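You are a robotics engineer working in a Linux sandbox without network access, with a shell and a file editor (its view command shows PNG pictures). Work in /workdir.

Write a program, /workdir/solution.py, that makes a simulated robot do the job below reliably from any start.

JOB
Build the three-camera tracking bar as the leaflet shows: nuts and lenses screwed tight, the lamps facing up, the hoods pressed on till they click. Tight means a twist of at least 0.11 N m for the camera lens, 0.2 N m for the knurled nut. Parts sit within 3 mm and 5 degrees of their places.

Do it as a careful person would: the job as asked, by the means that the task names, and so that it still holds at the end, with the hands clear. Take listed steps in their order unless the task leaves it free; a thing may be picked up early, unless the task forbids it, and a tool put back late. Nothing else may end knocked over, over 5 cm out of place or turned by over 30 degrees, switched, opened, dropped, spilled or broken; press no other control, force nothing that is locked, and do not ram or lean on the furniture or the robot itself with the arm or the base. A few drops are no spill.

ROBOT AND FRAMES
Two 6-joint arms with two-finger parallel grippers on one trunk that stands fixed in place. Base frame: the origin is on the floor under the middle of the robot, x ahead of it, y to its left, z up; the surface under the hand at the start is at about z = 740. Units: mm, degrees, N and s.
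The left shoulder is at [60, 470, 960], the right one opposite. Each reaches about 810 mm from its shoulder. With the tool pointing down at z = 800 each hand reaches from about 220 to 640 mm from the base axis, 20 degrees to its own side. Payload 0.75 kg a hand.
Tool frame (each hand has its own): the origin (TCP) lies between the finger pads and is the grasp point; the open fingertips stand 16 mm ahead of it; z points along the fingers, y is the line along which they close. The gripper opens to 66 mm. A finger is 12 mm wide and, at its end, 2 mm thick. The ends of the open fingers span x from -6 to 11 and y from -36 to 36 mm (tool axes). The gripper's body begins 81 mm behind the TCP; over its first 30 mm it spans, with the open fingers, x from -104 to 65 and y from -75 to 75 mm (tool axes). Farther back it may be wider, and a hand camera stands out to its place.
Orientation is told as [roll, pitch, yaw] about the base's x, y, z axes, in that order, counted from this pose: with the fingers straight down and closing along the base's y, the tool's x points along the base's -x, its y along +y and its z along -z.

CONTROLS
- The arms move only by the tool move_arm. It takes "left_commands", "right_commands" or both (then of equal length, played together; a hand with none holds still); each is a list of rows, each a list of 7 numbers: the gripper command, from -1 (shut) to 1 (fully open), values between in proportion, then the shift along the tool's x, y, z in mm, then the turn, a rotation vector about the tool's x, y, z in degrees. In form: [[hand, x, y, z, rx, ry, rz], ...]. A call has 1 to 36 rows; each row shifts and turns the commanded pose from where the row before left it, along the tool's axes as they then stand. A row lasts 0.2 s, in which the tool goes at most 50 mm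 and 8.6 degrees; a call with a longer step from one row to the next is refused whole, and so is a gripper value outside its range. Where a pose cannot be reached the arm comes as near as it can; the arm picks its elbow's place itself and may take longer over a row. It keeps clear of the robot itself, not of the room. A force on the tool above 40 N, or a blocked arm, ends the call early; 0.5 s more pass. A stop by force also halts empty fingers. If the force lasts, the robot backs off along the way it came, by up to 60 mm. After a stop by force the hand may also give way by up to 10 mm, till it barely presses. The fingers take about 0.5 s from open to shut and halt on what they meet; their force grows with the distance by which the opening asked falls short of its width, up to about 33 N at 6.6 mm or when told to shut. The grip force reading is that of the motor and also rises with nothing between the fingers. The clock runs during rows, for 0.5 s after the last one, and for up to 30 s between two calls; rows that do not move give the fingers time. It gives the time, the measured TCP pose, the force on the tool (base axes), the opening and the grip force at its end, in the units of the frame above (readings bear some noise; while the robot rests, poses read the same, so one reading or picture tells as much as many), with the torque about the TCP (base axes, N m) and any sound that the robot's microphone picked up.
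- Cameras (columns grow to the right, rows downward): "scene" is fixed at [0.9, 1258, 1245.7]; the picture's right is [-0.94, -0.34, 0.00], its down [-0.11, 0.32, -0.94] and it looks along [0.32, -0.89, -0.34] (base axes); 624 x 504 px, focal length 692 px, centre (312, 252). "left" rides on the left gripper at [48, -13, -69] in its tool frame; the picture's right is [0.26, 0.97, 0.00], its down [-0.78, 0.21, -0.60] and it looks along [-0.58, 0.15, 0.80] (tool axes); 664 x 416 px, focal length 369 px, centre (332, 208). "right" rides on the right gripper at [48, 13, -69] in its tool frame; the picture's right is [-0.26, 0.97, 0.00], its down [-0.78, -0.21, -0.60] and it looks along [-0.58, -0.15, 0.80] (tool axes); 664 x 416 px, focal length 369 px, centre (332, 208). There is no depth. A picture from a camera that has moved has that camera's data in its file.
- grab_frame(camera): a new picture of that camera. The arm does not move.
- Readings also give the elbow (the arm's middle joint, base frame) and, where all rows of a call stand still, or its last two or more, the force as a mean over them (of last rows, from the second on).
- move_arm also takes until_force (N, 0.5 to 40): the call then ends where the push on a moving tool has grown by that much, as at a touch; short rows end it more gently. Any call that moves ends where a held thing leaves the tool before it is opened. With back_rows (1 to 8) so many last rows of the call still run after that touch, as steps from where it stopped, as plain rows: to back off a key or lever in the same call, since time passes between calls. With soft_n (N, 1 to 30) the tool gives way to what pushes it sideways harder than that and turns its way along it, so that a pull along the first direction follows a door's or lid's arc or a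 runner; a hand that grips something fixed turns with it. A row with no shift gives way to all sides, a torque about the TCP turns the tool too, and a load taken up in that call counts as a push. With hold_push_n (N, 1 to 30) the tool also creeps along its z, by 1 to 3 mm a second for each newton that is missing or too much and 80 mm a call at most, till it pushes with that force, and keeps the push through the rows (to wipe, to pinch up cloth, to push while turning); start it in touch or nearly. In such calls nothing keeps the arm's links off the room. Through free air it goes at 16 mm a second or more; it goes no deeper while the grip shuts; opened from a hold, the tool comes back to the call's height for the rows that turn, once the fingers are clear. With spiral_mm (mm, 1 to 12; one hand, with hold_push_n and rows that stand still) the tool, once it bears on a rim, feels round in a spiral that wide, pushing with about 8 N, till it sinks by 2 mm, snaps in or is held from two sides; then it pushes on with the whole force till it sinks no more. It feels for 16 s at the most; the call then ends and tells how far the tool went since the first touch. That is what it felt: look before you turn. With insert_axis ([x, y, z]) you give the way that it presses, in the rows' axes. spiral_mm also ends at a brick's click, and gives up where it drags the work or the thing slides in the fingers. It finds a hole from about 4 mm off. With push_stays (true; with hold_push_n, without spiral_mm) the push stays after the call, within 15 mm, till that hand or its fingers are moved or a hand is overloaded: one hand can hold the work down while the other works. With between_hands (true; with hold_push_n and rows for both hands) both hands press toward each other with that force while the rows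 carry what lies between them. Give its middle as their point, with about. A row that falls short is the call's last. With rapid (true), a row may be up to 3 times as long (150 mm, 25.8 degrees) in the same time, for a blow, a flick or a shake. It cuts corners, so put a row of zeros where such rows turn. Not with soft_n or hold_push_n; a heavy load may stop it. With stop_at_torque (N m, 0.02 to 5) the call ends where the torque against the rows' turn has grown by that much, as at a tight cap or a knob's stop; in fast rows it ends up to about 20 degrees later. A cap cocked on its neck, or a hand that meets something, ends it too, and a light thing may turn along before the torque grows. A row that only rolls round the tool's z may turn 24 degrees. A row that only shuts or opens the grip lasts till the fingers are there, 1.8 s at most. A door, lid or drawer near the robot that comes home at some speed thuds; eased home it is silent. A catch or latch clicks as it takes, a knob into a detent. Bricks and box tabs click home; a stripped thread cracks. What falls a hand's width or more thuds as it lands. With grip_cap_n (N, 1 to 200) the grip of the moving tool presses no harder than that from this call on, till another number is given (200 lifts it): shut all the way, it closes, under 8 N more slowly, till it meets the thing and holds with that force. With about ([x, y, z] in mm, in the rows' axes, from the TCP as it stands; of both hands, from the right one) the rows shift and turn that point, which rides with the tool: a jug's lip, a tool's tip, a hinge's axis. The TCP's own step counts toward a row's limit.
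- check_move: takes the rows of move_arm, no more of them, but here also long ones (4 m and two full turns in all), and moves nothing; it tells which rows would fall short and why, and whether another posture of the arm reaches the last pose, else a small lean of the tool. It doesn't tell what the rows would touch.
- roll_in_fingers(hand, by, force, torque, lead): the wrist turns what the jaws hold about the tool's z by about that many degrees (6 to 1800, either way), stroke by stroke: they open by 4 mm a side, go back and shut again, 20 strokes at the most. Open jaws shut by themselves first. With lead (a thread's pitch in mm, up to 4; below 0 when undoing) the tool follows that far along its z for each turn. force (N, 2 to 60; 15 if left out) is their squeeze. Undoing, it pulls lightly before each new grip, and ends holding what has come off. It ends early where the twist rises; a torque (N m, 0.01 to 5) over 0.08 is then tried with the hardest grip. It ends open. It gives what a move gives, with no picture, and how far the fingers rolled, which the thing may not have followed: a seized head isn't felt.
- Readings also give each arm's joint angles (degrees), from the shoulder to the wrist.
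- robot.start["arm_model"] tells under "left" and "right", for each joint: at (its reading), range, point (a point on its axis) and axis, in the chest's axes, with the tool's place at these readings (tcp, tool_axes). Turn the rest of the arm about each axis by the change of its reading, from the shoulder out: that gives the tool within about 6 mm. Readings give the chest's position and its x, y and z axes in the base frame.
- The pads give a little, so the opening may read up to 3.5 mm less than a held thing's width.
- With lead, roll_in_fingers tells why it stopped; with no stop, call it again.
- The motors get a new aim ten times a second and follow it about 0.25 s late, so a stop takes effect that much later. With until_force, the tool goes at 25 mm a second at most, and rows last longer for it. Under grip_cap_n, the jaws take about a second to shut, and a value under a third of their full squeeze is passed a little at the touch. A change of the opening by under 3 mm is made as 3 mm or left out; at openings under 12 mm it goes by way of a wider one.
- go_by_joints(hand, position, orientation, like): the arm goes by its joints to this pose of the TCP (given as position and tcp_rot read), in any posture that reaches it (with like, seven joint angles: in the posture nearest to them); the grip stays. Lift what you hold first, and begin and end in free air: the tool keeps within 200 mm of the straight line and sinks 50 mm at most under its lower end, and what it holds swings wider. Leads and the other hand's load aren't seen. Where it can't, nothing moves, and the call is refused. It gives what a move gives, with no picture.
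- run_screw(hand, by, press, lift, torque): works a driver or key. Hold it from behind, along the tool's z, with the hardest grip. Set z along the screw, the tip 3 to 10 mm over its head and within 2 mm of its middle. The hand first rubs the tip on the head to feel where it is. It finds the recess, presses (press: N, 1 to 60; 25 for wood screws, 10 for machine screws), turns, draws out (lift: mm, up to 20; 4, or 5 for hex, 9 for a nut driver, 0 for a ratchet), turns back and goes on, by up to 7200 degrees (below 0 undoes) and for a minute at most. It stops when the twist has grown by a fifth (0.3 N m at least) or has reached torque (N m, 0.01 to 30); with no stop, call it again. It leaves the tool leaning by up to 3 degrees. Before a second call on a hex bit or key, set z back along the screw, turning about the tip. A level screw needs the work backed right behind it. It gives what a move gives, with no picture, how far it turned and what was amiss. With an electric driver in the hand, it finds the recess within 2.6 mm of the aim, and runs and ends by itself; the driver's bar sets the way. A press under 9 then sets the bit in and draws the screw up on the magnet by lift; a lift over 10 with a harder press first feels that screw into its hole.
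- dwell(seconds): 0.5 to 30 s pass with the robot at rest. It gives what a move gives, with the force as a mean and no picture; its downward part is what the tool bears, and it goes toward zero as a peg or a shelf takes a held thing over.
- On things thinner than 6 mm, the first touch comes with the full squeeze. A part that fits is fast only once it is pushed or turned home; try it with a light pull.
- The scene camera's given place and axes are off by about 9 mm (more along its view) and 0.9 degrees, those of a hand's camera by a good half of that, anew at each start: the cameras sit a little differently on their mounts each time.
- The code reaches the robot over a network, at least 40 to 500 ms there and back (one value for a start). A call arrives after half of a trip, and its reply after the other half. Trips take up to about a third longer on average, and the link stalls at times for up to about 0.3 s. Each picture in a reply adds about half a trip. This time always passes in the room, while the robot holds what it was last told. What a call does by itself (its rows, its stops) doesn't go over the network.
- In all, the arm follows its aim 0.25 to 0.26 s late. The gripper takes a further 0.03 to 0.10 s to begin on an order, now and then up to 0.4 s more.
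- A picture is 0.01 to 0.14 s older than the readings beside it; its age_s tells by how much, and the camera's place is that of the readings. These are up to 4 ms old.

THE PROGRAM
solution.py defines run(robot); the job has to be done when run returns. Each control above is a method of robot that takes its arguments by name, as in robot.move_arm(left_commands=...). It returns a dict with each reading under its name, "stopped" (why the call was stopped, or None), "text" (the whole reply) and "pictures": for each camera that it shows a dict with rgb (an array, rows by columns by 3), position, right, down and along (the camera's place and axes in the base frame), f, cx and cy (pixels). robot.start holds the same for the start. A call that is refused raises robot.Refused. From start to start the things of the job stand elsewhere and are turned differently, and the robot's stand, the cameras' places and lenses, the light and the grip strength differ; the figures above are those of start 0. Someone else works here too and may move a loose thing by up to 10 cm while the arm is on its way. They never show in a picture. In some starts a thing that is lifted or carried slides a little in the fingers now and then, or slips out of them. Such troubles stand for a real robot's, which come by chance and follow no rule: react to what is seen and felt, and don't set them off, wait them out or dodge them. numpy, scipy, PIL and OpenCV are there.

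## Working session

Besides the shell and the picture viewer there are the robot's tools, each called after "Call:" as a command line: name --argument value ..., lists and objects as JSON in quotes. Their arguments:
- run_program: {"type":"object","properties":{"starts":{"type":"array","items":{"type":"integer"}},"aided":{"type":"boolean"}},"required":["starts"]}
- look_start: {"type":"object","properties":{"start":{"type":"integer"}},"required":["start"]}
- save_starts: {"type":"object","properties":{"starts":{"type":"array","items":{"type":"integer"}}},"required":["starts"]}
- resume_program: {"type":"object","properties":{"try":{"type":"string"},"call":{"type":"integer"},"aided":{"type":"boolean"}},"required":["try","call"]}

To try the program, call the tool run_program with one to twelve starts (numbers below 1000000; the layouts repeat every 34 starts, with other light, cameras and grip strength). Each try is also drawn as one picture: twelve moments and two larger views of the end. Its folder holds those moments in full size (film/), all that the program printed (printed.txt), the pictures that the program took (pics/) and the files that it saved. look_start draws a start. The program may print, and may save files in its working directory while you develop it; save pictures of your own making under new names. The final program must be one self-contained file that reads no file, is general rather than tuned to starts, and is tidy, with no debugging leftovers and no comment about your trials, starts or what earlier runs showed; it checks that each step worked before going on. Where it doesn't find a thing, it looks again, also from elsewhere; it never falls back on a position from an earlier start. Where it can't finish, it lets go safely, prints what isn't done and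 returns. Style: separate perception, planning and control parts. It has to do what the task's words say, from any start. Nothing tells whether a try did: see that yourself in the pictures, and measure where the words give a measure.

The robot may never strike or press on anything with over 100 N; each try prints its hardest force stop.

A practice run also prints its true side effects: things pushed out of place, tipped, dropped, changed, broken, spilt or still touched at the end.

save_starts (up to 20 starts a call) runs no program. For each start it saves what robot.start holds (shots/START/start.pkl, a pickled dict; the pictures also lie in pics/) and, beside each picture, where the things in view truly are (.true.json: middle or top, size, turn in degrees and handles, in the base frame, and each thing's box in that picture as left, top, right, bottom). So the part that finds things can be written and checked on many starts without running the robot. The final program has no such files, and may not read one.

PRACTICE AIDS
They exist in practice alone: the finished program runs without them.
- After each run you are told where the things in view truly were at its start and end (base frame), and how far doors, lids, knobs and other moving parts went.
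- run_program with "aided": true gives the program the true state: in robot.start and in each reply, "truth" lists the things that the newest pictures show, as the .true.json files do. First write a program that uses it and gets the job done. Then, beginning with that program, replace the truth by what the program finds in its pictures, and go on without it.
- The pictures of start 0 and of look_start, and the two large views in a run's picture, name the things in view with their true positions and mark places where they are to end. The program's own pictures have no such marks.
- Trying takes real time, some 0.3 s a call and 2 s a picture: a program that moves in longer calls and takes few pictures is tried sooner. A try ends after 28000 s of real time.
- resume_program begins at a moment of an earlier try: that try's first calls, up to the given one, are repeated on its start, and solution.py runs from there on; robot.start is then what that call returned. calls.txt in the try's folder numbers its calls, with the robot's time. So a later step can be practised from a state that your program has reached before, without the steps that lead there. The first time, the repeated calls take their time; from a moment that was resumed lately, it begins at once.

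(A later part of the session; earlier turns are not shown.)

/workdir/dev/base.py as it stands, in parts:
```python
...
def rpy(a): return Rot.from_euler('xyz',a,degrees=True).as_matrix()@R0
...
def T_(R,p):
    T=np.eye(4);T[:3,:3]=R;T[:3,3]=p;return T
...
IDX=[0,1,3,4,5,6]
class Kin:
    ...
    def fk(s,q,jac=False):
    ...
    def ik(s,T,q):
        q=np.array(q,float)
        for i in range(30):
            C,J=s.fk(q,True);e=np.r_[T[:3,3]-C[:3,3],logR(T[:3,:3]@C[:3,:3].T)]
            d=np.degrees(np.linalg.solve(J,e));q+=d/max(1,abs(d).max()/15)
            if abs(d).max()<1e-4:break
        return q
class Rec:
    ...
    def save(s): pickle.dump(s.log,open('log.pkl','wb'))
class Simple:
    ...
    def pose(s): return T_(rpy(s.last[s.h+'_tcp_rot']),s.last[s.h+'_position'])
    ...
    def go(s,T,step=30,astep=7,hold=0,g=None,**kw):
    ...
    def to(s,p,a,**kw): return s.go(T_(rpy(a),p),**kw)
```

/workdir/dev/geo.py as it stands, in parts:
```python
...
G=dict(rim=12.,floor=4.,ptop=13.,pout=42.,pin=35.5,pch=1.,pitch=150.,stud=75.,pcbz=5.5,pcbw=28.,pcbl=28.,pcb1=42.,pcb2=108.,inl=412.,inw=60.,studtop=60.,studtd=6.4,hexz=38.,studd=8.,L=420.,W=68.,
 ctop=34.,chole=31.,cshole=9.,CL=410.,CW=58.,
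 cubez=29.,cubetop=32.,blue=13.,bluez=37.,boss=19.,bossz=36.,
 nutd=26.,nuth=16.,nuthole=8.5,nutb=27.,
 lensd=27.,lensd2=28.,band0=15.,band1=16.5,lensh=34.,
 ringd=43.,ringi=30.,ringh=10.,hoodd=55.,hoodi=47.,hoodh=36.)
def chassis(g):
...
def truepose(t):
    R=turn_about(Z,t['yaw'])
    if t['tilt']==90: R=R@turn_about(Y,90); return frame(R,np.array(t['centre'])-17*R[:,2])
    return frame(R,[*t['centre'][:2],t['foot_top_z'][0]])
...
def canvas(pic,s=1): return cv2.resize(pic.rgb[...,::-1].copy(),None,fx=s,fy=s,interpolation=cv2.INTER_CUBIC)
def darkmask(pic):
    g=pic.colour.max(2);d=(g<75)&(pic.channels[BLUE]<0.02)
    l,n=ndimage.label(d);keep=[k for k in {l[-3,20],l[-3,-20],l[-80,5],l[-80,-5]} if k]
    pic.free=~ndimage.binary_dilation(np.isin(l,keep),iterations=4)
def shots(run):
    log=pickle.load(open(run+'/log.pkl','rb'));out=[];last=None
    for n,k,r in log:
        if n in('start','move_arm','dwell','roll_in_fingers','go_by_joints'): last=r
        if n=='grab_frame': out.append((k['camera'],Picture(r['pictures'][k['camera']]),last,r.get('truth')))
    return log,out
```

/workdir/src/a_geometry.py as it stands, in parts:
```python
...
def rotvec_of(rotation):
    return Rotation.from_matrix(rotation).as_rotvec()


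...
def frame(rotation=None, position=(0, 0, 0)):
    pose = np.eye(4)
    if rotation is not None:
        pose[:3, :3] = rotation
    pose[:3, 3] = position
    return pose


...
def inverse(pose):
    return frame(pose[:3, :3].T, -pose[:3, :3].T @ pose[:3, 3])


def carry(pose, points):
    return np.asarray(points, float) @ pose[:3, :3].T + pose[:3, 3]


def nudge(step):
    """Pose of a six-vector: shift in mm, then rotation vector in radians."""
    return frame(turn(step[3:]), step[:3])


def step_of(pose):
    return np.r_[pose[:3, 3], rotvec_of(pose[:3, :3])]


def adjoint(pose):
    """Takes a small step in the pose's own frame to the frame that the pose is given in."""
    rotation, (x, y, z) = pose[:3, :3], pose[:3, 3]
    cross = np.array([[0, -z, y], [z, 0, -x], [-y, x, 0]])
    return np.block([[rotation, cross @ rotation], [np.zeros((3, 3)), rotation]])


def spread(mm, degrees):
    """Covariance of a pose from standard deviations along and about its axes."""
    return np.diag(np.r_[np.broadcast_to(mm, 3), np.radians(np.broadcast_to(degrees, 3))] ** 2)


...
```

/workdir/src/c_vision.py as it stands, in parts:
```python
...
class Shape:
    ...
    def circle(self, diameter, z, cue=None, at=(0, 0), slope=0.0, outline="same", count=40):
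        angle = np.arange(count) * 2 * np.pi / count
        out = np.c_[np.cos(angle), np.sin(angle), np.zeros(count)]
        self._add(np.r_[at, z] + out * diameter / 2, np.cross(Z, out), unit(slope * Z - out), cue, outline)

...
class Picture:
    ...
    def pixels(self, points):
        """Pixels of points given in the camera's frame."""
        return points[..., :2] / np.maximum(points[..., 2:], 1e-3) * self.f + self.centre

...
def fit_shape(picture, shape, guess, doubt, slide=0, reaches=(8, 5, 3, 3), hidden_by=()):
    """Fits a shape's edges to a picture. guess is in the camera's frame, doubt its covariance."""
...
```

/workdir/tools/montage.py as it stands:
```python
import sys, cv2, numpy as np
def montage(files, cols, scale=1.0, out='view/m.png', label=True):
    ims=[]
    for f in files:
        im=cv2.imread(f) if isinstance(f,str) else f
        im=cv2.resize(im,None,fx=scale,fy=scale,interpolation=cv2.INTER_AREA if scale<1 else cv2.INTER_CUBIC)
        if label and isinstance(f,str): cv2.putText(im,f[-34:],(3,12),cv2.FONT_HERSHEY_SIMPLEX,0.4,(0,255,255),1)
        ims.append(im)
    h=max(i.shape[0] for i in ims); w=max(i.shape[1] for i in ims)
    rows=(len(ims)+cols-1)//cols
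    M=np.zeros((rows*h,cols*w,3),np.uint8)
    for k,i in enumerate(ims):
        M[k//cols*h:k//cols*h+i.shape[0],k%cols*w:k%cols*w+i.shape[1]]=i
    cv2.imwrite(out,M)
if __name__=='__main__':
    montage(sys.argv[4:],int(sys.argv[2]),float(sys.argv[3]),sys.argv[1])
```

View /workdir/view/m.png

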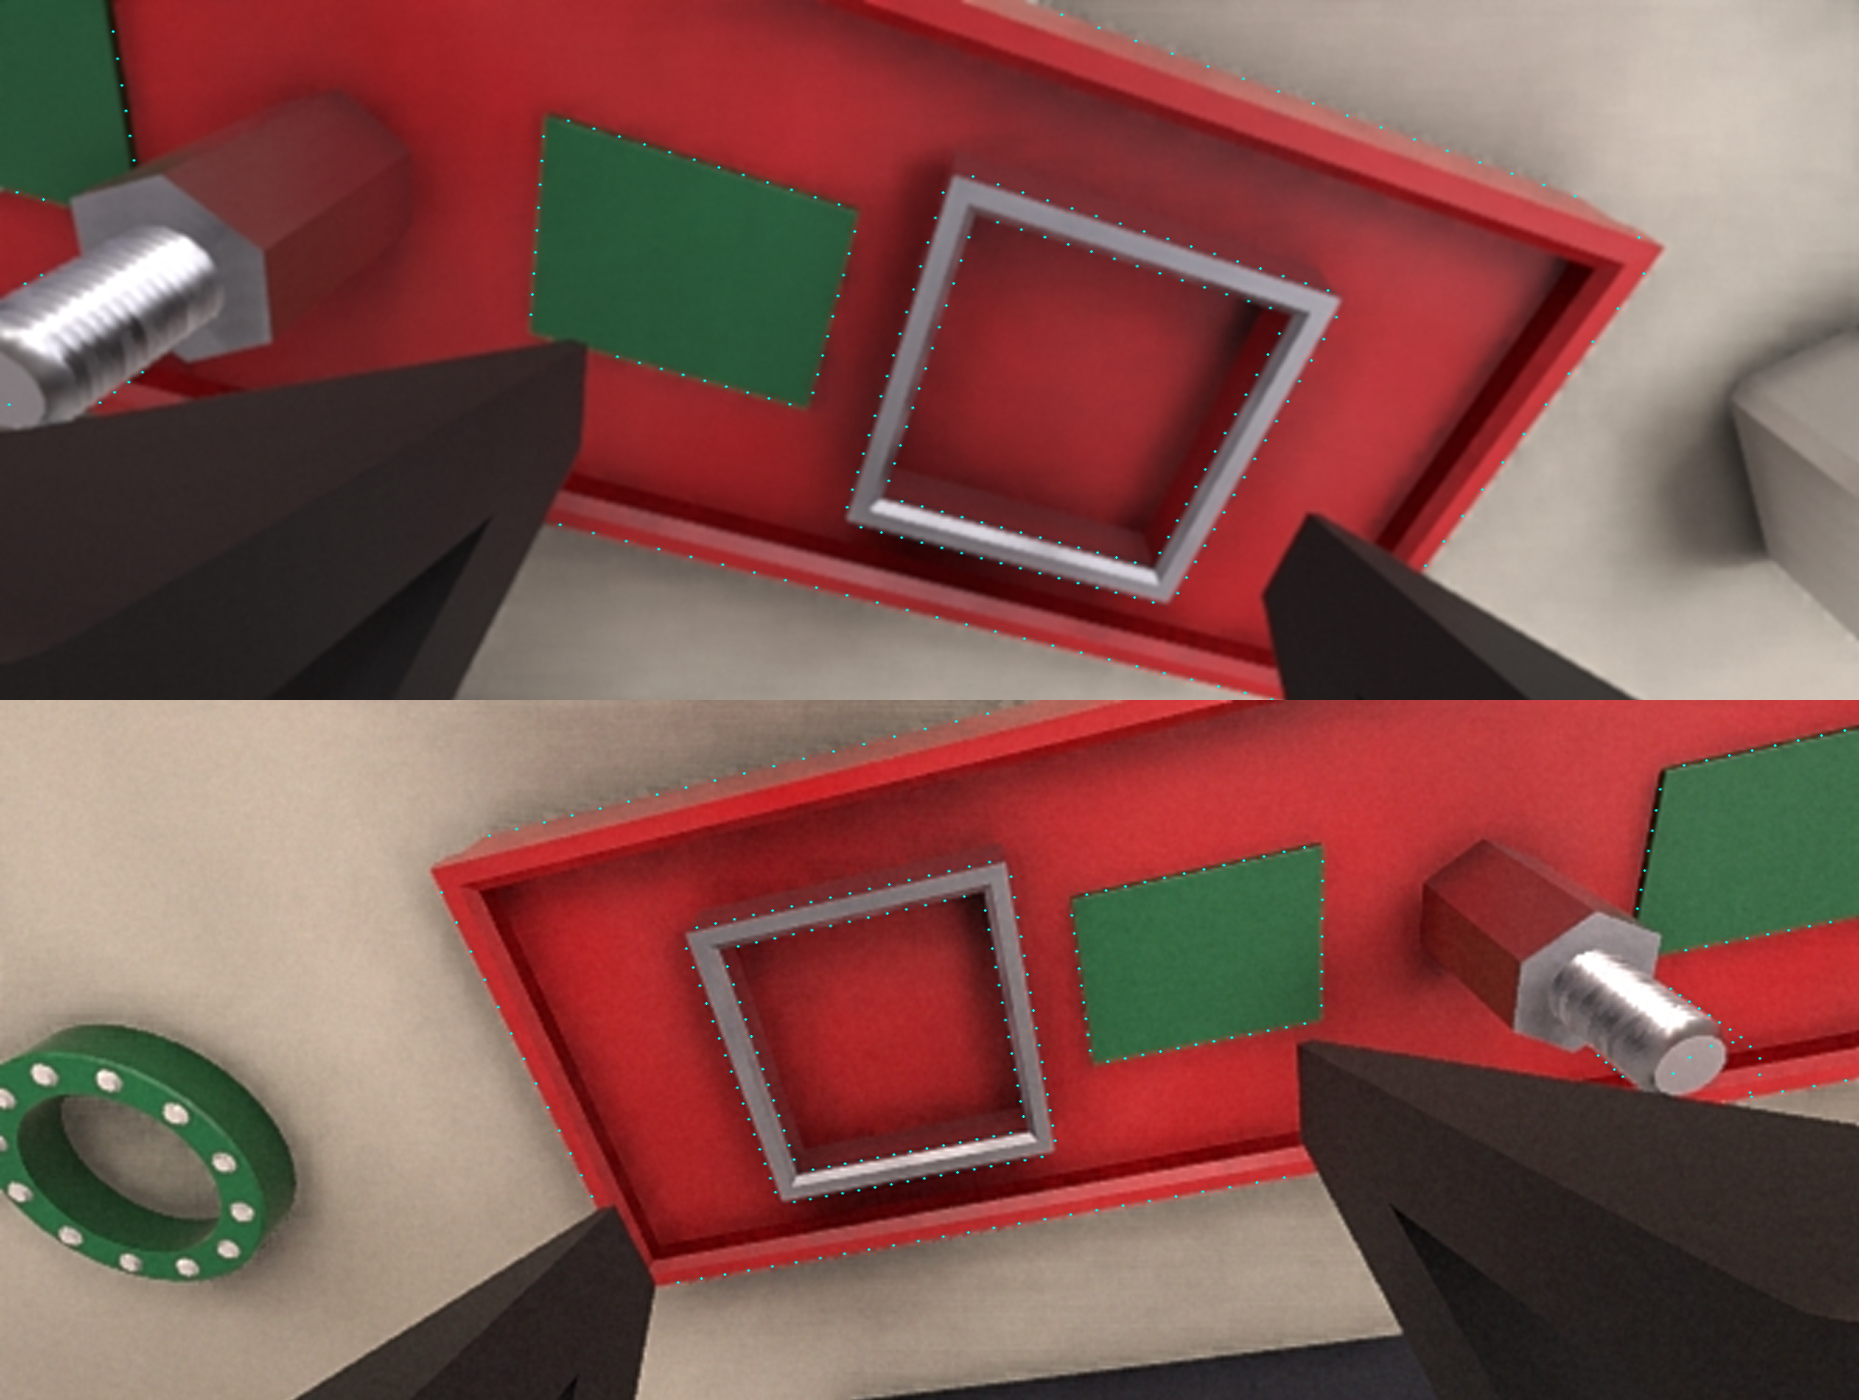

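```bash
cd /workdir; cat > solution.py <<'E'
import sys; sys.path.insert(0,'/workdir/dev')
from base import *
def run(robot):
    robot=Rec(robot)
    rng=np.random.default_rng(int(abs(robot.start['left_position'][0])*10))
    try:
        A={h:Simple(robot,h) for h in('left','right')}
        ch=np.array([t for t in robot.start['truth'] if t['name']=='tracker chassis'][0]['centre'])
        A['right'].to([300,-400,1000],[0,0,0])
        for h,s in(('left',1),('right',-1)):
            a=A[h];K=Kin(robot.start['arm_model'][h]);n=0
            while n<20:
                p=ch+[rng.uniform(-140,30),s*rng.uniform(-20,260),rng.uniform(85,200)]
                az=np.degrees(np.arctan2(p[1]-s*470,p[0]-60))
                ang=[rng.uniform(-15,15),rng.uniform(-30,15),rng.uniform(-50,50)+az/2]
                if n%2: ang[:2]=0,0
                T=T_(rpy(ang),p)
                w=p-200*T[:3,2]-[60,s*470,960]
                if np.linalg.norm(w)>595: continue
                eye=p+T[:3,:3]@[48,-13*s,-69];d=T[:3,:3]@[-.4,.15*s,.9];hit=eye+d*(750-eye[2])/d[2]
                if abs(hit[0]-ch[0])>50 or abs(hit[1]-ch[1])>190: continue
                a.go(T,hold=2);robot.grab_frame(camera=h);n+=1
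                if n%5==0:
                    q=K.ik(T,a.q());a.go(K.fk(q+rng.choice([-1,1],6)*[3,1.5,1.5,4,4,4]));a.go(T,hold=2);robot.grab_frame(camera=h)
            a.to([300,s*400,900],[0,0,0])
            for g in(0.7,0.2,-0.3,-1,1):
                a.go(a.cmd,g=g,hold=4);robot.grab_frame(camera=h)
            a.to([300,s*400,1000],[0,0,0])
    finally: robot.save()
E
```

```text
(no output)
```

Call:
run_program --starts '[1,2,3,4,5,6]' --aided true

```text
start 1: the program ran to its end; ended at 148 s after 129 calls; force stops 0; side effects: none; picture: runs/006_start1/film.png
truly, at the start (base frame, mm): tracker chassis middle [430.0, -24.0, 770.0], turned -91.0 degrees; tracker cover middle [533.0, 4.0, 758.0], turned 93.0 degrees; tracker camera middle [294.0, 303.0, 758.0], turned 65.0 degrees; lamp ring middle [340.0, -247.0, 745.0], turned -158.0 degrees; tracker camera middle [685.0, 316.0, 758.0], turned 69.0 degrees; lamp ring middle [290.0, -92.0, 745.0], turned 21.0 degrees; tracker camera middle [514.0, 350.0, 758.0], turned 76.0 degrees; lamp ring middle [329.0, -458.0, 745.0], turned 159.0 degrees; camera lens middle [348.0, 163.0, 754.0], turned -177.0 degrees; lens hood middle [621.0, -133.0, 758.0], turned 94.0 degrees; camera lens middle [397.0, 375.0, 754.0], turned -71.0 degrees; lens hood middle [603.0, -469.0, 758.0], turned -46.0 degrees; camera lens middle [402.0, 238.0, 754.0], turned -166.0 degrees; lens hood middle [370.0, -343.0, 758.0], turned -180.0 degrees; knurled nut middle [327.0, 28.0, 748.0], turned 32.0 degrees; knurled nut middle [604.0, 140.0, 748.0], turned -89.0 degrees
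truly, at the end (base frame, mm): tracker chassis middle [430.0, -24.0, 770.0], turned -91.0 degrees; tracker cover middle [533.0, 4.0, 758.0], turned 93.0 degrees; tracker camera middle [294.0, 303.0, 758.0], turned 65.0 degrees; lamp ring middle [340.0, -247.0, 745.0], turned -158.0 degrees; tracker camera middle [685.0, 316.0, 758.0], turned 69.0 degrees; tracker camera middle [514.0, 350.0, 758.0], turned 76.0 degrees; lamp ring middle [329.0, -458.0, 745.0], turned 159.0 degrees; camera lens middle [348.0, 163.0, 754.0], turned -177.0 degrees; lens hood middle [621.0, -133.0, 758.0], turned 94.0 degrees; camera lens middle [397.0, 375.0, 754.0], turned -71.0 degrees; lens hood middle [603.0, -469.0, 758.0], turned -46.0 degrees; camera lens middle [402.0, 238.0, 754.0], turned -166.0 degrees; lens hood middle [370.0, -343.0, 758.0], turned -180.0 degrees; knurled nut middle [327.0, 28.0, 748.0], turned 32.0 degrees; knurled nut middle [604.0, 140.0, 748.0], turned -89.0 degrees

start 2: the program ran to its end; ended at 161 s after 129 calls; force stops 0; side effects: none; picture: runs/006_start2/film.png
truly, at the start (base frame, mm): tracker chassis middle [455.0, -57.0, 770.0], turned -95.0 degrees; tracker cover middle [555.0, -50.0, 758.0], turned -90.0 degrees; tracker camera middle [283.0, 220.0, 758.0], turned 180.0 degrees; lamp ring middle [320.0, -294.0, 745.0], turned -156.0 degrees; tracker camera middle [675.0, 205.0, 758.0], turned -179.0 degrees; lamp ring middle [314.0, -165.0, 745.0], turned -58.0 degrees; tracker camera middle [462.0, 283.0, 758.0], turned 131.0 degrees; lamp ring middle [495.0, -541.0, 745.0], turned 177.0 degrees; camera lens middle [346.0, 429.0, 754.0], turned -119.0 degrees; lens hood middle [378.0, -428.0,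 758.0], turned -35.0 degrees; camera lens middle [465.0, 208.0, 754.0], turned 37.0 degrees; lens hood middle [404.0, -314.0, 758.0], turned -93.0 degrees; camera lens middle [535.0, 225.0, 754.0], turned 106.0 degrees; lens hood middle [509.0, -342.0, 758.0], turned -46.0 degrees; knurled nut middle [311.0, 89.0, 748.0], turned 1.0 degrees; knurled nut middle [631.0, 133.0, 748.0], turned -100.0 degrees
truly, at the end (base frame, mm): tracker chassis middle [455.0, -57.0, 770.0], turned -95.0 degrees; tracker cover middle [555.0, -50.0, 758.0], turned -90.0 degrees; tracker camera middle [283.0, 220.0, 758.0], turned 180.0 degrees; lamp ring middle [320.0, -294.0, 745.0], turned -156.0 degrees; tracker camera middle [675.0, 205.0, 758.0], turned -179.0 degrees; lamp ring middle [314.0, -165.0, 745.0], turned -58.0 degrees; tracker camera middle [462.0, 283.0, 758.0], turned 131.0 degrees; lamp ring middle [495.0, -541.0, 745.0], turned 177.0 degrees; camera lens middle [346.0, 429.0, 754.0], turned -119.0 degrees; lens hood middle [378.0, -428.0, 758.0], turned -35.0 degrees; camera lens middle [465.0, 208.0, 754.0], turned 37.0 degrees; lens hood middle [404.0, -314.0, 758.0], turned -93.0 degrees; camera lens middle [535.0, 225.0, 754.0], turned 106.0 degrees; lens hood middle [509.0, -342.0, 758.0], turned -46.0 degrees; knurled nut middle [311.0, 89.0, 748.0], turned 1.0 degrees; knurled nut middle [631.0, 133.0, 748.0], turned -100.0 degrees

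start 3: the program ran to its end; ended at 170 s after 129 calls; force stops 0; side effects: none; picture: runs/006_start3/film.png
truly, at the start (base frame, mm): tracker chassis middle [459.0, 32.0, 770.0], turned -91.0 degrees; tracker cover middle [551.0, 30.0, 758.0], turned -89.0 degrees; tracker camera middle [576.0, 362.0, 758.0], turned 145.0 degrees; lamp ring middle [346.0, -263.0, 745.0], turned 83.0 degrees; tracker camera middle [311.0, 25.0, 758.0], turned -66.0 degrees; lamp ring middle [345.0, -193.0, 745.0], turned 98.0 degrees; tracker camera middle [288.0, 318.0, 758.0], turned 86.0 degrees; lamp ring middle [364.0, -93.0, 745.0], turned -179.0 degrees; camera lens middle [377.0, 114.0, 754.0], turned 42.0 degrees; lens hood middle [463.0, -399.0, 758.0], turned -76.0 degrees; camera lens middle [441.0, 455.0, 754.0], turned 14.0 degrees; lens hood middle [569.0, -392.0, 758.0], turned 172.0 degrees; camera lens middle [354.0, 219.0, 754.0], turned 151.0 degrees; lens hood middle [343.0, -373.0, 758.0], turned 11.0 degrees; knurled nut middle [295.0, 208.0, 748.0], turned 159.0 degrees; knurled nut middle [653.0, -161.0, 748.0], turned 45.0 degrees
truly, at the end (base frame, mm): tracker chassis middle [459.0, 32.0, 770.0], turned -91.0 degrees; tracker cover middle [551.0, 30.0, 758.0], turned -89.0 degrees; tracker camera middle [576.0, 362.0, 758.0], turned 145.0 degrees; lamp ring middle [346.0, -263.0, 745.0], turned 83.0 degrees; tracker camera middle [311.0, 25.0, 758.0], turned -66.0 degrees; lamp ring middle [345.0, -193.0, 745.0], turned 98.0 degrees; tracker camera middle [288.0, 318.0, 758.0], turned 86.0 degrees; lamp ring middle [364.0, -93.0, 745.0], turned -179.0 degrees; camera lens middle [377.0, 114.0, 754.0], turned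 42.0 degrees; lens hood middle [463.0, -399.0, 758.0], turned -76.0 degrees; camera lens middle [441.0, 455.0, 754.0], turned 14.0 degrees; lens hood middle [569.0, -392.0, 758.0], turned 172.0 degrees; camera lens middle [354.0, 219.0, 754.0], turned 151.0 degrees; lens hood middle [343.0, -373.0, 758.0], turned 11.0 degrees; knurled nut middle [295.0, 208.0, 748.0], turned 159.0 degrees; knurled nut middle [653.0, -161.0, 748.0], turned 45.0 degrees

start 4: the program ran to its end; ended at 154 s after 129 calls; force stops 0; side effects: none; picture: runs/006_start4/film.png
truly, at the start (base frame, mm): tracker chassis middle [440.0, -58.0, 770.0], turned 94.0 degrees; tracker cover middle [570.0, -98.0, 758.0], turned -93.0 degrees; tracker camera middle [280.0, 52.0, 758.0], turned 62.0 degrees; lamp ring middle [283.0, -352.0, 745.0], turned -24.0 degrees; tracker camera middle [405.0, 202.0, 758.0], turned -83.0 degrees; lamp ring middle [657.0, -378.0, 745.0], turned -172.0 degrees; tracker camera middle [532.0, 155.0, 758.0], turned -87.0 degrees; lamp ring middle [502.0, -472.0, 745.0], turned 43.0 degrees; camera lens middle [295.0, 153.0, 754.0], turned -9.0 degrees; lens hood middle [539.0, -371.0, 758.0], turned -161.0 degrees; camera lens middle [286.0, -84.0, 754.0], turned 89.0 degrees; lens hood middle [420.0, -607.0, 758.0], turned -3.0 degrees; camera lens middle [459.0, 237.0, 754.0], turned -85.0 degrees; lens hood middle [301.0, -528.0, 758.0], turned -75.0 degrees; knurled nut middle [454.0, -379.0, 748.0], turned 152.0 degrees; knurled nut middle [421.0, -313.0, 748.0], turned 138.0 degrees
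truly, at the end (base frame, mm): tracker chassis middle [440.0, -58.0, 770.0], turned 94.0 degrees; tracker cover middle [570.0, -98.0, 758.0], turned -93.0 degrees; tracker camera middle [280.0, 52.0, 758.0], turned 62.0 degrees; lamp ring middle [283.0, -352.0, 745.0], turned -24.0 degrees; tracker camera middle [405.0, 202.0, 758.0], turned -83.0 degrees; lamp ring middle [657.0, -378.0, 745.0], turned -172.0 degrees; tracker camera middle [532.0, 155.0, 758.0], turned -87.0 degrees; lamp ring middle [502.0, -472.0, 745.0], turned 43.0 degrees; camera lens middle [295.0, 153.0, 754.0], turned -9.0 degrees; lens hood middle [539.0, -371.0, 758.0], turned -161.0 degrees; camera lens middle [286.0, -84.0, 754.0], turned 89.0 degrees; lens hood middle [420.0, -607.0, 758.0], turned -3.0 degrees; camera lens middle [459.0, 237.0, 754.0], turned -85.0 degrees; lens hood middle [301.0, -528.0, 758.0], turned -75.0 degrees; knurled nut middle [454.0, -379.0, 748.0], turned 152.0 degrees; knurled nut middle [421.0, -313.0, 748.0], turned 138.0 degrees

start 5: the program ran to its end; ended at 158 s after 129 calls; force stops 0; side effects: none; picture: runs/006_start5/film.png
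truly, at the start (base frame, mm): tracker chassis middle [480.0, 50.0, 770.0], turned -90.0 degrees; tracker cover middle [598.0, 129.0, 758.0], turned 87.0 degrees; tracker camera middle [583.0, 389.0, 758.0], turned 6.0 degrees; lamp ring middle [315.0, -216.0, 745.0], turned 109.0 degrees; tracker camera middle [341.0, 41.0, 758.0], turned 57.0 degrees; lamp ring middle [429.0, -253.0, 745.0], turned 32.0 degrees; tracker camera middle [400.0, 197.0, 758.0], turned 167.0 degrees; lamp ring middle [371.0, -354.0, 745.0], turned -30.0 degrees; camera lens middle [306.0, 287.0, 754.0], turned -180.0 degrees; lens hood middle [382.0, -125.0, 758.0], turned -147.0 degrees; camera lens middle [672.0, 94.0, 754.0], turned -86.0 degrees; lens hood middle [637.0, -151.0, 758.0], turned 169.0 degrees; camera lens middle [419.0, 341.0, 754.0], turned 33.0 degrees; lens hood middle [612.0, -323.0, 758.0], turned 130.0 degrees; knurled nut middle [367.0, 117.0, 748.0], turned 69.0 degrees; knurled nut middle [362.0, 285.0, 748.0], turned -94.0 degrees
truly, at the end (base frame, mm): tracker chassis middle [480.0, 50.0, 770.0], turned -90.0 degrees; tracker cover middle [598.0, 129.0, 758.0], turned 87.0 degrees; tracker camera middle [583.0, 389.0, 758.0], turned 6.0 degrees; lamp ring middle [315.0, -216.0, 745.0], turned 109.0 degrees; tracker camera middle [341.0, 41.0, 758.0], turned 57.0 degrees; lamp ring middle [429.0, -253.0, 745.0], turned 32.0 degrees; tracker camera middle [400.0, 197.0, 758.0], turned 167.0 degrees; lamp ring middle [371.0, -354.0, 745.0], turned -30.0 degrees; camera lens middle [306.0, 287.0, 754.0], turned -180.0 degrees; lens hood middle [382.0, -125.0, 758.0], turned -147.0 degrees; camera lens middle [672.0, 94.0, 754.0], turned -86.0 degrees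; lens hood middle [637.0, -151.0, 758.0], turned 169.0 degrees; camera lens middle [419.0, 341.0, 754.0], turned 33.0 degrees; lens hood middle [612.0, -323.0, 758.0], turned 130.0 degrees; knurled nut middle [367.0, 117.0, 748.0], turned 69.0 degrees; knurled nut middle [362.0, 285.0, 748.0], turned -94.0 degrees

start 6: the program ran to its end; ended at 157 s after 129 calls; force stops 0; side effects: none; picture: runs/006_start6/film.png
truly, at the start (base frame, mm): tracker chassis middle [469.0, 35.0, 770.0], turned -89.0 degrees; tracker cover middle [622.0, 32.0, 758.0], turned -81.0 degrees; tracker camera middle [362.0, 494.0, 758.0], turned 92.0 degrees; lamp ring middle [340.0, -206.0, 745.0], turned -59.0 degrees; tracker camera middle [462.0, 381.0, 758.0], turned 14.0 degrees; lamp ring middle [546.0, -260.0, 745.0], turned 85.0 degrees; tracker camera middle [323.0, 294.0, 758.0], turned -47.0 degrees; lamp ring middle [563.0, -358.0, 745.0], turned -77.0 degrees; camera lens middle [482.0, 305.0, 754.0], turned -156.0 degrees; lens hood middle [357.0, -317.0, 758.0], turned 24.0 degrees; camera lens middle [558.0, 348.0, 754.0], turned -11.0 degrees; lens hood middle [730.0, -240.0, 758.0], turned 35.0 degrees; camera lens middle [616.0, 288.0, 754.0], turned 156.0 degrees; lens hood middle [651.0, -403.0, 758.0], turned 45.0 degrees; knurled nut middle [349.0, -96.0, 748.0], turned 118.0 degrees; knurled nut middle [370.0, 47.0, 748.0], turned 123.0 degrees
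truly, at the end (base frame, mm): tracker chassis middle [469.0, 35.0, 770.0], turned -89.0 degrees; tracker cover middle [622.0, 32.0, 758.0], turned -81.0 degrees; tracker camera middle [362.0, 494.0, 758.0], turned 92.0 degrees; lamp ring middle [340.0, -206.0, 745.0], turned -59.0 degrees; tracker camera middle [462.0, 381.0, 758.0], turned 14.0 degrees; lamp ring middle [546.0, -260.0, 745.0], turned 85.0 degrees; tracker camera middle [323.0, 294.0, 758.0], turned -47.0 degrees; lamp ring middle [563.0, -358.0, 745.0], turned -77.0 degrees; camera lens middle [482.0, 305.0, 754.0], turned -156.0 degrees; lens hood middle [357.0, -317.0, 758.0], turned 24.0 degrees; camera lens middle [558.0, 348.0, 754.0], turned -11.0 degrees; lens hood middle [730.0, -240.0, 758.0], turned 35.0 degrees; camera lens middle [616.0, 288.0, 754.0], turned 156.0 degrees; lens hood middle [651.0, -403.0, 758.0], turned 45.0 degrees; knurled nut middle [349.0, -96.0, 748.0], turned 118.0 degrees; knurled nut middle [370.0, 47.0, 748.0], turned 123.0 degrees
```

```bash
cd /workdir; ls runs; df -h /workdir | tail -1; du -sh runs/* | tail -2
```

```text
003_start0
004_start0
005_start0
006_start1
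006_start2
006_start3
006_start4
006_start5
006_start6
/dev/vda        252G  2.0G   80G   3% /
73M	runs/006_start5
76M	runs/006_start6
```

```bash
cd /workdir
cat > dev/t3.py <<'E'
from geofit import *
from base import Kin,IDX,rpy
G.update(pickle.load(open('dev/G.pkl','rb')));G['studtop']=62.3
sh=chassis(G);out={}
for s in range(1,7):
    log,S=shots(f'runs/006_start{s}');t=[t for t in log[0][2]['truth'] if 'chassis' in t['name']][0];W=truepose(t)
    for hand in('left','right'):
        SS=[x for x in S if x[0]==hand][:24];rows=[]
        for h,pic,last,_ in SS:
            darkmask(pic);gs=inverse(pic.pose)@W;A=adjoint(inverse(gs));D=A@spread(15,4)@A.T
            f=max((fit_shape(pic,sh,gs,D,slide=sl,reaches=(16,12,8,5,3,3)) for sl in(30,70)),key=lambda f:f.support)
            cam=W@inverse(f.pose)
            rows.append(dict(q=np.array(last[h+'_joint angles'])[IDX],tool=frame(rpy(last[h+'_tcp_rot']),last[h+'_position']),nom=pic.pose,fit=f,W=W,
              err=np.r_[cam[:3,3]-pic.pose[:3,3],np.degrees(rotvec_of(cam[:3,:3]@pic.pose[:3,:3].T))]))
        ok=[r for r in rows if r['fit'].support>0.75];E=np.array([r['err'] for r in ok])
        print(s,hand,len(ok),np.mean([r['fit'].support for r in ok]).round(2),'mean',E.mean(0),'sd',E.std(0))
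        out[s,hand]=(log[0][2]['arm_model'][hand],rows)
pickle.dump(out,open('dev/kin.pkl','wb'))
E
time python3 dev/t3.py
```

```text
1 left 24 0.96 mean [-2.18 -2.04 -3.59  0.03 -0.99  0.61] sd [1.46 1.05 1.11 0.35 0.4  0.22]
1 right 24 0.94 mean [ 4.83  4.42 -8.86  1.03  0.5   0.12] sd [4.07 3.17 2.09 0.38 0.45 0.3 ]
2 left 19 0.95 mean [-3.79  6.94  1.32  0.65 -0.14 -6.73] sd [2.29 2.6  1.98 0.92 1.22 0.39]
2 right 24 0.95 mean [ 3.34 -5.59 -0.56  2.97  2.84 -1.14] sd [1.13 1.57 1.91 0.32 0.55 0.69]
3 left 20 0.96 mean [  4.58 -12.03  -6.61   1.4   -1.6   -0.58] sd [4.1  2.77 1.75 0.47 0.61 0.41]
3 right 20 0.95 mean [-1.89  1.72 -9.45 -0.11 -2.03  6.44] sd [3.21 1.11 1.67 0.48 0.65 0.43]
4 left 24 0.93 mean [-7.33  1.72 13.05 -0.54  0.49  2.85] sd [3.06 5.03 2.55 0.37 0.5  0.15]
4 right 24 0.94 mean [ -1.18   5.71 -10.21   0.83  -2.15   1.15] sd [2.4  1.66 1.53 0.54 0.49 0.31]
5 left 24 0.94 mean [ 1.63 -0.02 -0.24  1.91  0.35 -1.44] sd [2.29 1.76 2.26 0.43 0.62 0.31]
5 right 24 0.95 mean [-3.51  3.21 -3.72 -2.52 -2.75  0.87] sd [1.36 1.25 1.92 0.41 0.36 0.56]
6 left 24 0.95 mean [ 0.48  6.08  7.41 -1.35  1.86  1.12] sd [2.64 2.11 2.08 0.48 0.54 0.54]
6 right 24 0.95 mean [ 3.2   3.19 -8.79  1.2   0.42 -3.73] sd [2.97 2.01 1.1  0.45 0.46 0.24]
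real	0m48.396s
user	1m23.499s
sys	0m1.349s
```

```bash
cd /workdir; cat > dev/t4.py <<'E'
from geo import *
from base import Kin,IDX,rpy
out=pickle.load(open('dev/kin.pkl','rb'))
def solve(model,rows,flex,verbose=True,sd=(0.3,0.1)):
    K=Kin(model);rows=[r for r in rows if r['fit'].support>0.8 and r['fit'].count>250]
    for r in rows:
        r['qq']=K.ik(r['tool'],r['q']);T,J=K.fk(r['qq'],True);r['J']=J
        # gravity levers: wrist-centre & tool
        w=T[:3,3]-200*T[:3,2];
        r['lev']=np.array([0,np.hypot(w[0]-60,w[1]-model['point'][0][1])/500,abs(J[2,2]-J[2,4])/300,J[2,3]/200,J[2,4]/200,0])
        C=np.linalg.inv(r['fit'].information+1e-6*np.eye(6))*0.5**2
        A=adjoint(inverse(r['fit'].pose)@inverse(r['nom'])@r['tool']);r['L']=np.linalg.cholesky(np.linalg.inv(C+A@spread(*sd)@A.T)).T
    mount=inverse(rows[0]['tool'])@rows[0]['nom']
    def pred(x,r): return K.fk(r['qq']+x[:6]+(x[15:21]*r['lev'] if flex else 0))@mount@nudge(np.r_[x[6:9],np.radians(x[9:12])])
    def Wt(x,r): return r['W']@nudge([x[12],x[13],0,0,0,np.radians(x[14])])
    def res(x):
        return np.concatenate([r['L']@step_of(inverse(r['fit'].pose)@inverse(pred(x,r))@Wt(x,r)) for r in rows]+[x[:6]/3,x[6:9]/3,x[9:12]/.4,x[12:14]/.3,x[14:15]/.3,x[15:]/1.])
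    s=optimize.least_squares(res,np.zeros(21));x=s.x
    E=[];Q=[]
    for r in rows:
        c=Wt(x,r)@inverse(r['fit'].pose);p=pred(x,r);m=inverse(mount@nudge(np.r_[x[6:9],np.radians(x[9:12])]));c=c@m;p=p@m
        e=np.r_[c[:3,3]-p[:3,3],rotvec_of(c[:3,:3]@p[:3,:3].T)];Q.append(np.degrees(np.linalg.solve(r['J'],e)));e[3:]*=57.3;E.append(e)
    print(' off',x[:6],'cam',x[6:12],'flex',x[15:] if flex else '');print('    res',np.std(E,0),'joint',np.std(Q,0),'cost',round(s.cost))
    return x,np.array(Q)
for k,(model,rows) in out.items():
    print(k,end='');x,Q=solve(model,rows,True)
print(Q)
E
time python3 dev/t4.py
```

```text
(1, 'left') off [ 0.42  0.06  0.97 -1.14 -0.35  1.21] cam [ 0.07 -2.82  0.01 -0.37 -0.35 -0.29] flex [ 0.    0.08 -0.98 -0.07  0.08  0.  ]
    res [1.01 0.59 0.77 0.19 0.36 0.07] joint [0.15 0.58 1.12 0.22 0.88 0.19] cost 42
(1, 'right') off [-0.62  0.23  0.57  1.29 -0.56 -0.51] cam [ 7.41  0.34  8.88 -0.59  0.11 -0.07] flex [-0.   -0.19 -0.02  0.11  0.03  0.  ]
    res [1.06 0.59 0.8  0.17 0.43 0.06] joint [0.29 0.25 0.5  0.44 0.48 0.43] cost 45
(2, 'left') off [-0.35  0.3   0.12  0.71  0.03 -7.36] cam [-1.7  -3.15 -7.55  0.03  0.12  0.28] flex [ 0.   -0.02 -0.13 -0.1  -0.1   0.  ]
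    res [0.42 0.32 0.52 0.12 0.18 0.07] joint [0.1  0.2  0.43 0.17 0.38 0.18] cost 18
(2, 'right') off [-1.5  -0.7   0.51  4.34  0.45 -0.97] cam [-3.34 -2.23  4.46 -0.41  0.21  0.2 ] flex [ 0.    0.38 -0.48 -0.8  -0.28  0.  ]
    res [0.69 0.4  0.63 0.11 0.26 0.09] joint [0.14 0.37 0.71 0.2  0.55 0.2 ] cost 54
(3, 'left') off [ 0.89  0.63  0.15 -2.39 -0.35  0.55] cam [-8.66  5.03  6.86 -0.21  0.04  0.18] flex [-0.   -0.16 -0.18 -0.05  0.14  0.  ]
    res [0.6  0.28 0.41 0.07 0.21 0.04] joint [0.1  0.23 0.43 0.13 0.39 0.14] cost 25
(3, 'right') off [ 1.2   0.34 -0.15 -1.91 -1.66 -4.73] cam [-0.02 -4.04  2.61 -0.14  0.3   0.12] flex [-0.    0.14  0.09 -0.63  0.3   0.  ]
    res [1.4  0.49 0.87 0.22 0.52 0.09] joint [0.19 1.13 2.27 0.3  1.62 0.25] cost 58
(4, 'left') off [-0.06 -0.05  0.11  0.31 -0.05  2.65] cam [  0.26   5.09 -15.5    0.1   -0.24  -0.24] flex [-0.    0.15 -0.06 -0.37 -0.19  0.  ]
    res [1.28 0.38 1.02 0.12 0.41 0.09] joint [0.26 0.4  0.86 0.41 0.77 0.41] cost 50
(4, 'right') off [ 1.16 -0.16  0.34 -0.96 -2.51 -0.23] cam [-2.32 -1.92  5.35 -0.18  0.1   0.11] flex [-0.    0.37 -0.07 -1.01  0.24  0.  ]
    res [1.47 0.82 0.93 0.27 0.57 0.17] joint [0.23 0.69 1.28 0.33 1.16 0.39] cost 116
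(5, 'left') off [ 0.1   1.21 -0.37 -1.21  1.58 -0.84] cam [-3.23  0.85 -2.87  0.02 -0.04  0.05] flex [ 0.   -0.26 -0.62  0.04 -0.59  0.  ]
    res [1.69 1.19 1.56 0.35 0.57 0.19] joint [0.45 0.42 0.93 0.58 0.87 0.76] cost 85
(5, 'right') off [ 1.33  0.78 -0.19 -3.92 -0.12  1.25] cam [-0.18 -0.96 -2.03 -0.15  0.05  0.07] flex [-0.   -0.16 -0.17  0.1  -0.35  0.  ]
    res [0.57 0.29 0.59 0.06 0.14 0.05] joint [0.1  0.14 0.23 0.15 0.21 0.18] cost 25
(6, 'left') off [-1.34  0.15  0.33  2.76  0.58 -0.35] cam [-0.81  2.4  -8.76 -0.72 -0.19 -0.12] flex [ 0.   -0.08  0.    0.1  -0.2   0.  ]
    res [1.22 0.58 0.65 0.29 0.51 0.1 ] joint [0.22 0.61 1.21 0.39 1.09 0.46] cost 79
(6, 'right') off [-0.49 -0.29  0.96  1.2  -0.81  3.28] cam [ 1.45  0.64  7.12 -0.29  0.05  0.08] flex [-0.    0.22 -0.16  0.01 -0.14  0.  ]
    res [0.81 0.32 0.67 0.08 0.21 0.06] joint [0.11 0.4  0.82 0.16 0.58 0.13] cost 26
[[-0.09  0.97 -1.88  0.18  1.27  0.12]
 [ 0.15 -0.04 -0.01 -0.19  0.04  0.19]
 [ 0.25 -0.47  1.1  -0.29 -0.73  0.33]
 [-0.02 -0.15  0.28  0.04 -0.24 -0.05]
 [ 0.04 -0.04  0.32 -0.3  -0.42  0.12]
 [ 0.09 -0.08  0.34 -0.32 -0.43  0.16]
 [ 0.14 -0.41  0.83 -0.2  -0.61  0.22]
 [ 0.01 -0.13  0.39  0.02 -0.47 -0.14]
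 [ 0.05 -0.1   0.34 -0.09 -0.4   0.09]
 [ 0.11 -0.11 -0.03 -0.14  0.15  0.18]
 [-0.07  0.38 -0.8   0.12  0.63  0.02]
 [ 0.02  0.25 -0.54 -0.03  0.41  0.08]
 [ 0.16 -0.32  0.71 -0.25 -0.55  0.38]
 [ 0.22 -0.61  1.19 -0.28 -0.85  0.24]
 [ 0.03 -0.07  0.21 -0.25 -0.26  0.21]
 [ 0.17 -0.21  0.46 -0.25 -0.54  0.3 ]
 [ 0.16 -0.07  0.27 -0.25 -0.2   0.26]
 [ 0.21 -0.16  0.45 -0.32 -0.34  0.4 ]
 [ 0.13 -0.65  1.36 -0.19 -0.9   0.09]
 [ 0.06 -0.04  0.09 -0.16 -0.05  0.18]
 [ 0.01 -0.29  0.54 -0.06 -0.45  0.04]
 [ 0.3  -1.    2.03 -0.39 -1.4   0.17]
 [ 0.34 -0.94  1.99 -0.47 -1.45  0.25]]
real	0m7.980s
user	0m8.118s
sys	0m0.039s
```

```bash
cd /workdir; cat > dev/t5.py <<'E'
from geo import *
ims=[]
for s,h,ks in[(4,'left',(4,1,2)),(5,'left',(4,)),(1,'right',(4,1))]:
    log,S=shots(f'runs/006_start{s}');SS=[x for x in S if x[0]==h][24:]
    print([x[2][h+'_opening'] for x in SS])
    for k in ks:
        pic=SS[k][1];im=(255*(canvas(pic,1.4)/255.)**.5).astype('uint8');T=frame(Rotation.from_euler('xyz',SS[k][2][h+'_tcp_rot'],degrees=True).as_matrix()@TOOL_DOWN,SS[k][2][h+'_position'])
        M=inverse(pic.pose)@T;w=SS[k][2][h+'_opening']/2
        for y in(-w,w):
            for p,c in[((-6,y,16),(0,0,255)),((6,y,16),(0,255,0)),((0,y,0),(255,0,0))]:
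                cv2.circle(im,tuple((pic.pixels(carry(M,p))*1.4).astype(int)),3,c,-1)
        ims.append(im)
    print(inverse(M))
montage(ims,2,1,'view/m.png')
E
python3 dev/t5.py
```

```text
[56.0, 39.9, 23.1, 0.0, 66.1]
[[  0.26  -0.78  -0.58  46.52]
 [  0.97   0.21   0.15 -12.73]
 [ -0.    -0.6    0.8  -63.91]
 [  0.     0.     0.     1.  ]]
[56.1, 40.1, 23.1, 0.0, 65.6]
[[  0.26  -0.77  -0.58  47.95]
 [  0.97   0.21   0.15 -14.09]
 [  0.    -0.6    0.8  -68.17]
 [  0.     0.     0.     1.  ]]
[55.9, 39.9, 23.2, 0.0, 66.1]
[[ -0.26  -0.78  -0.58  47.53]
 [  0.97  -0.21  -0.15  12.46]
 [  0.    -0.6    0.8  -70.2 ]
 [  0.     0.     0.     1.  ]]
```

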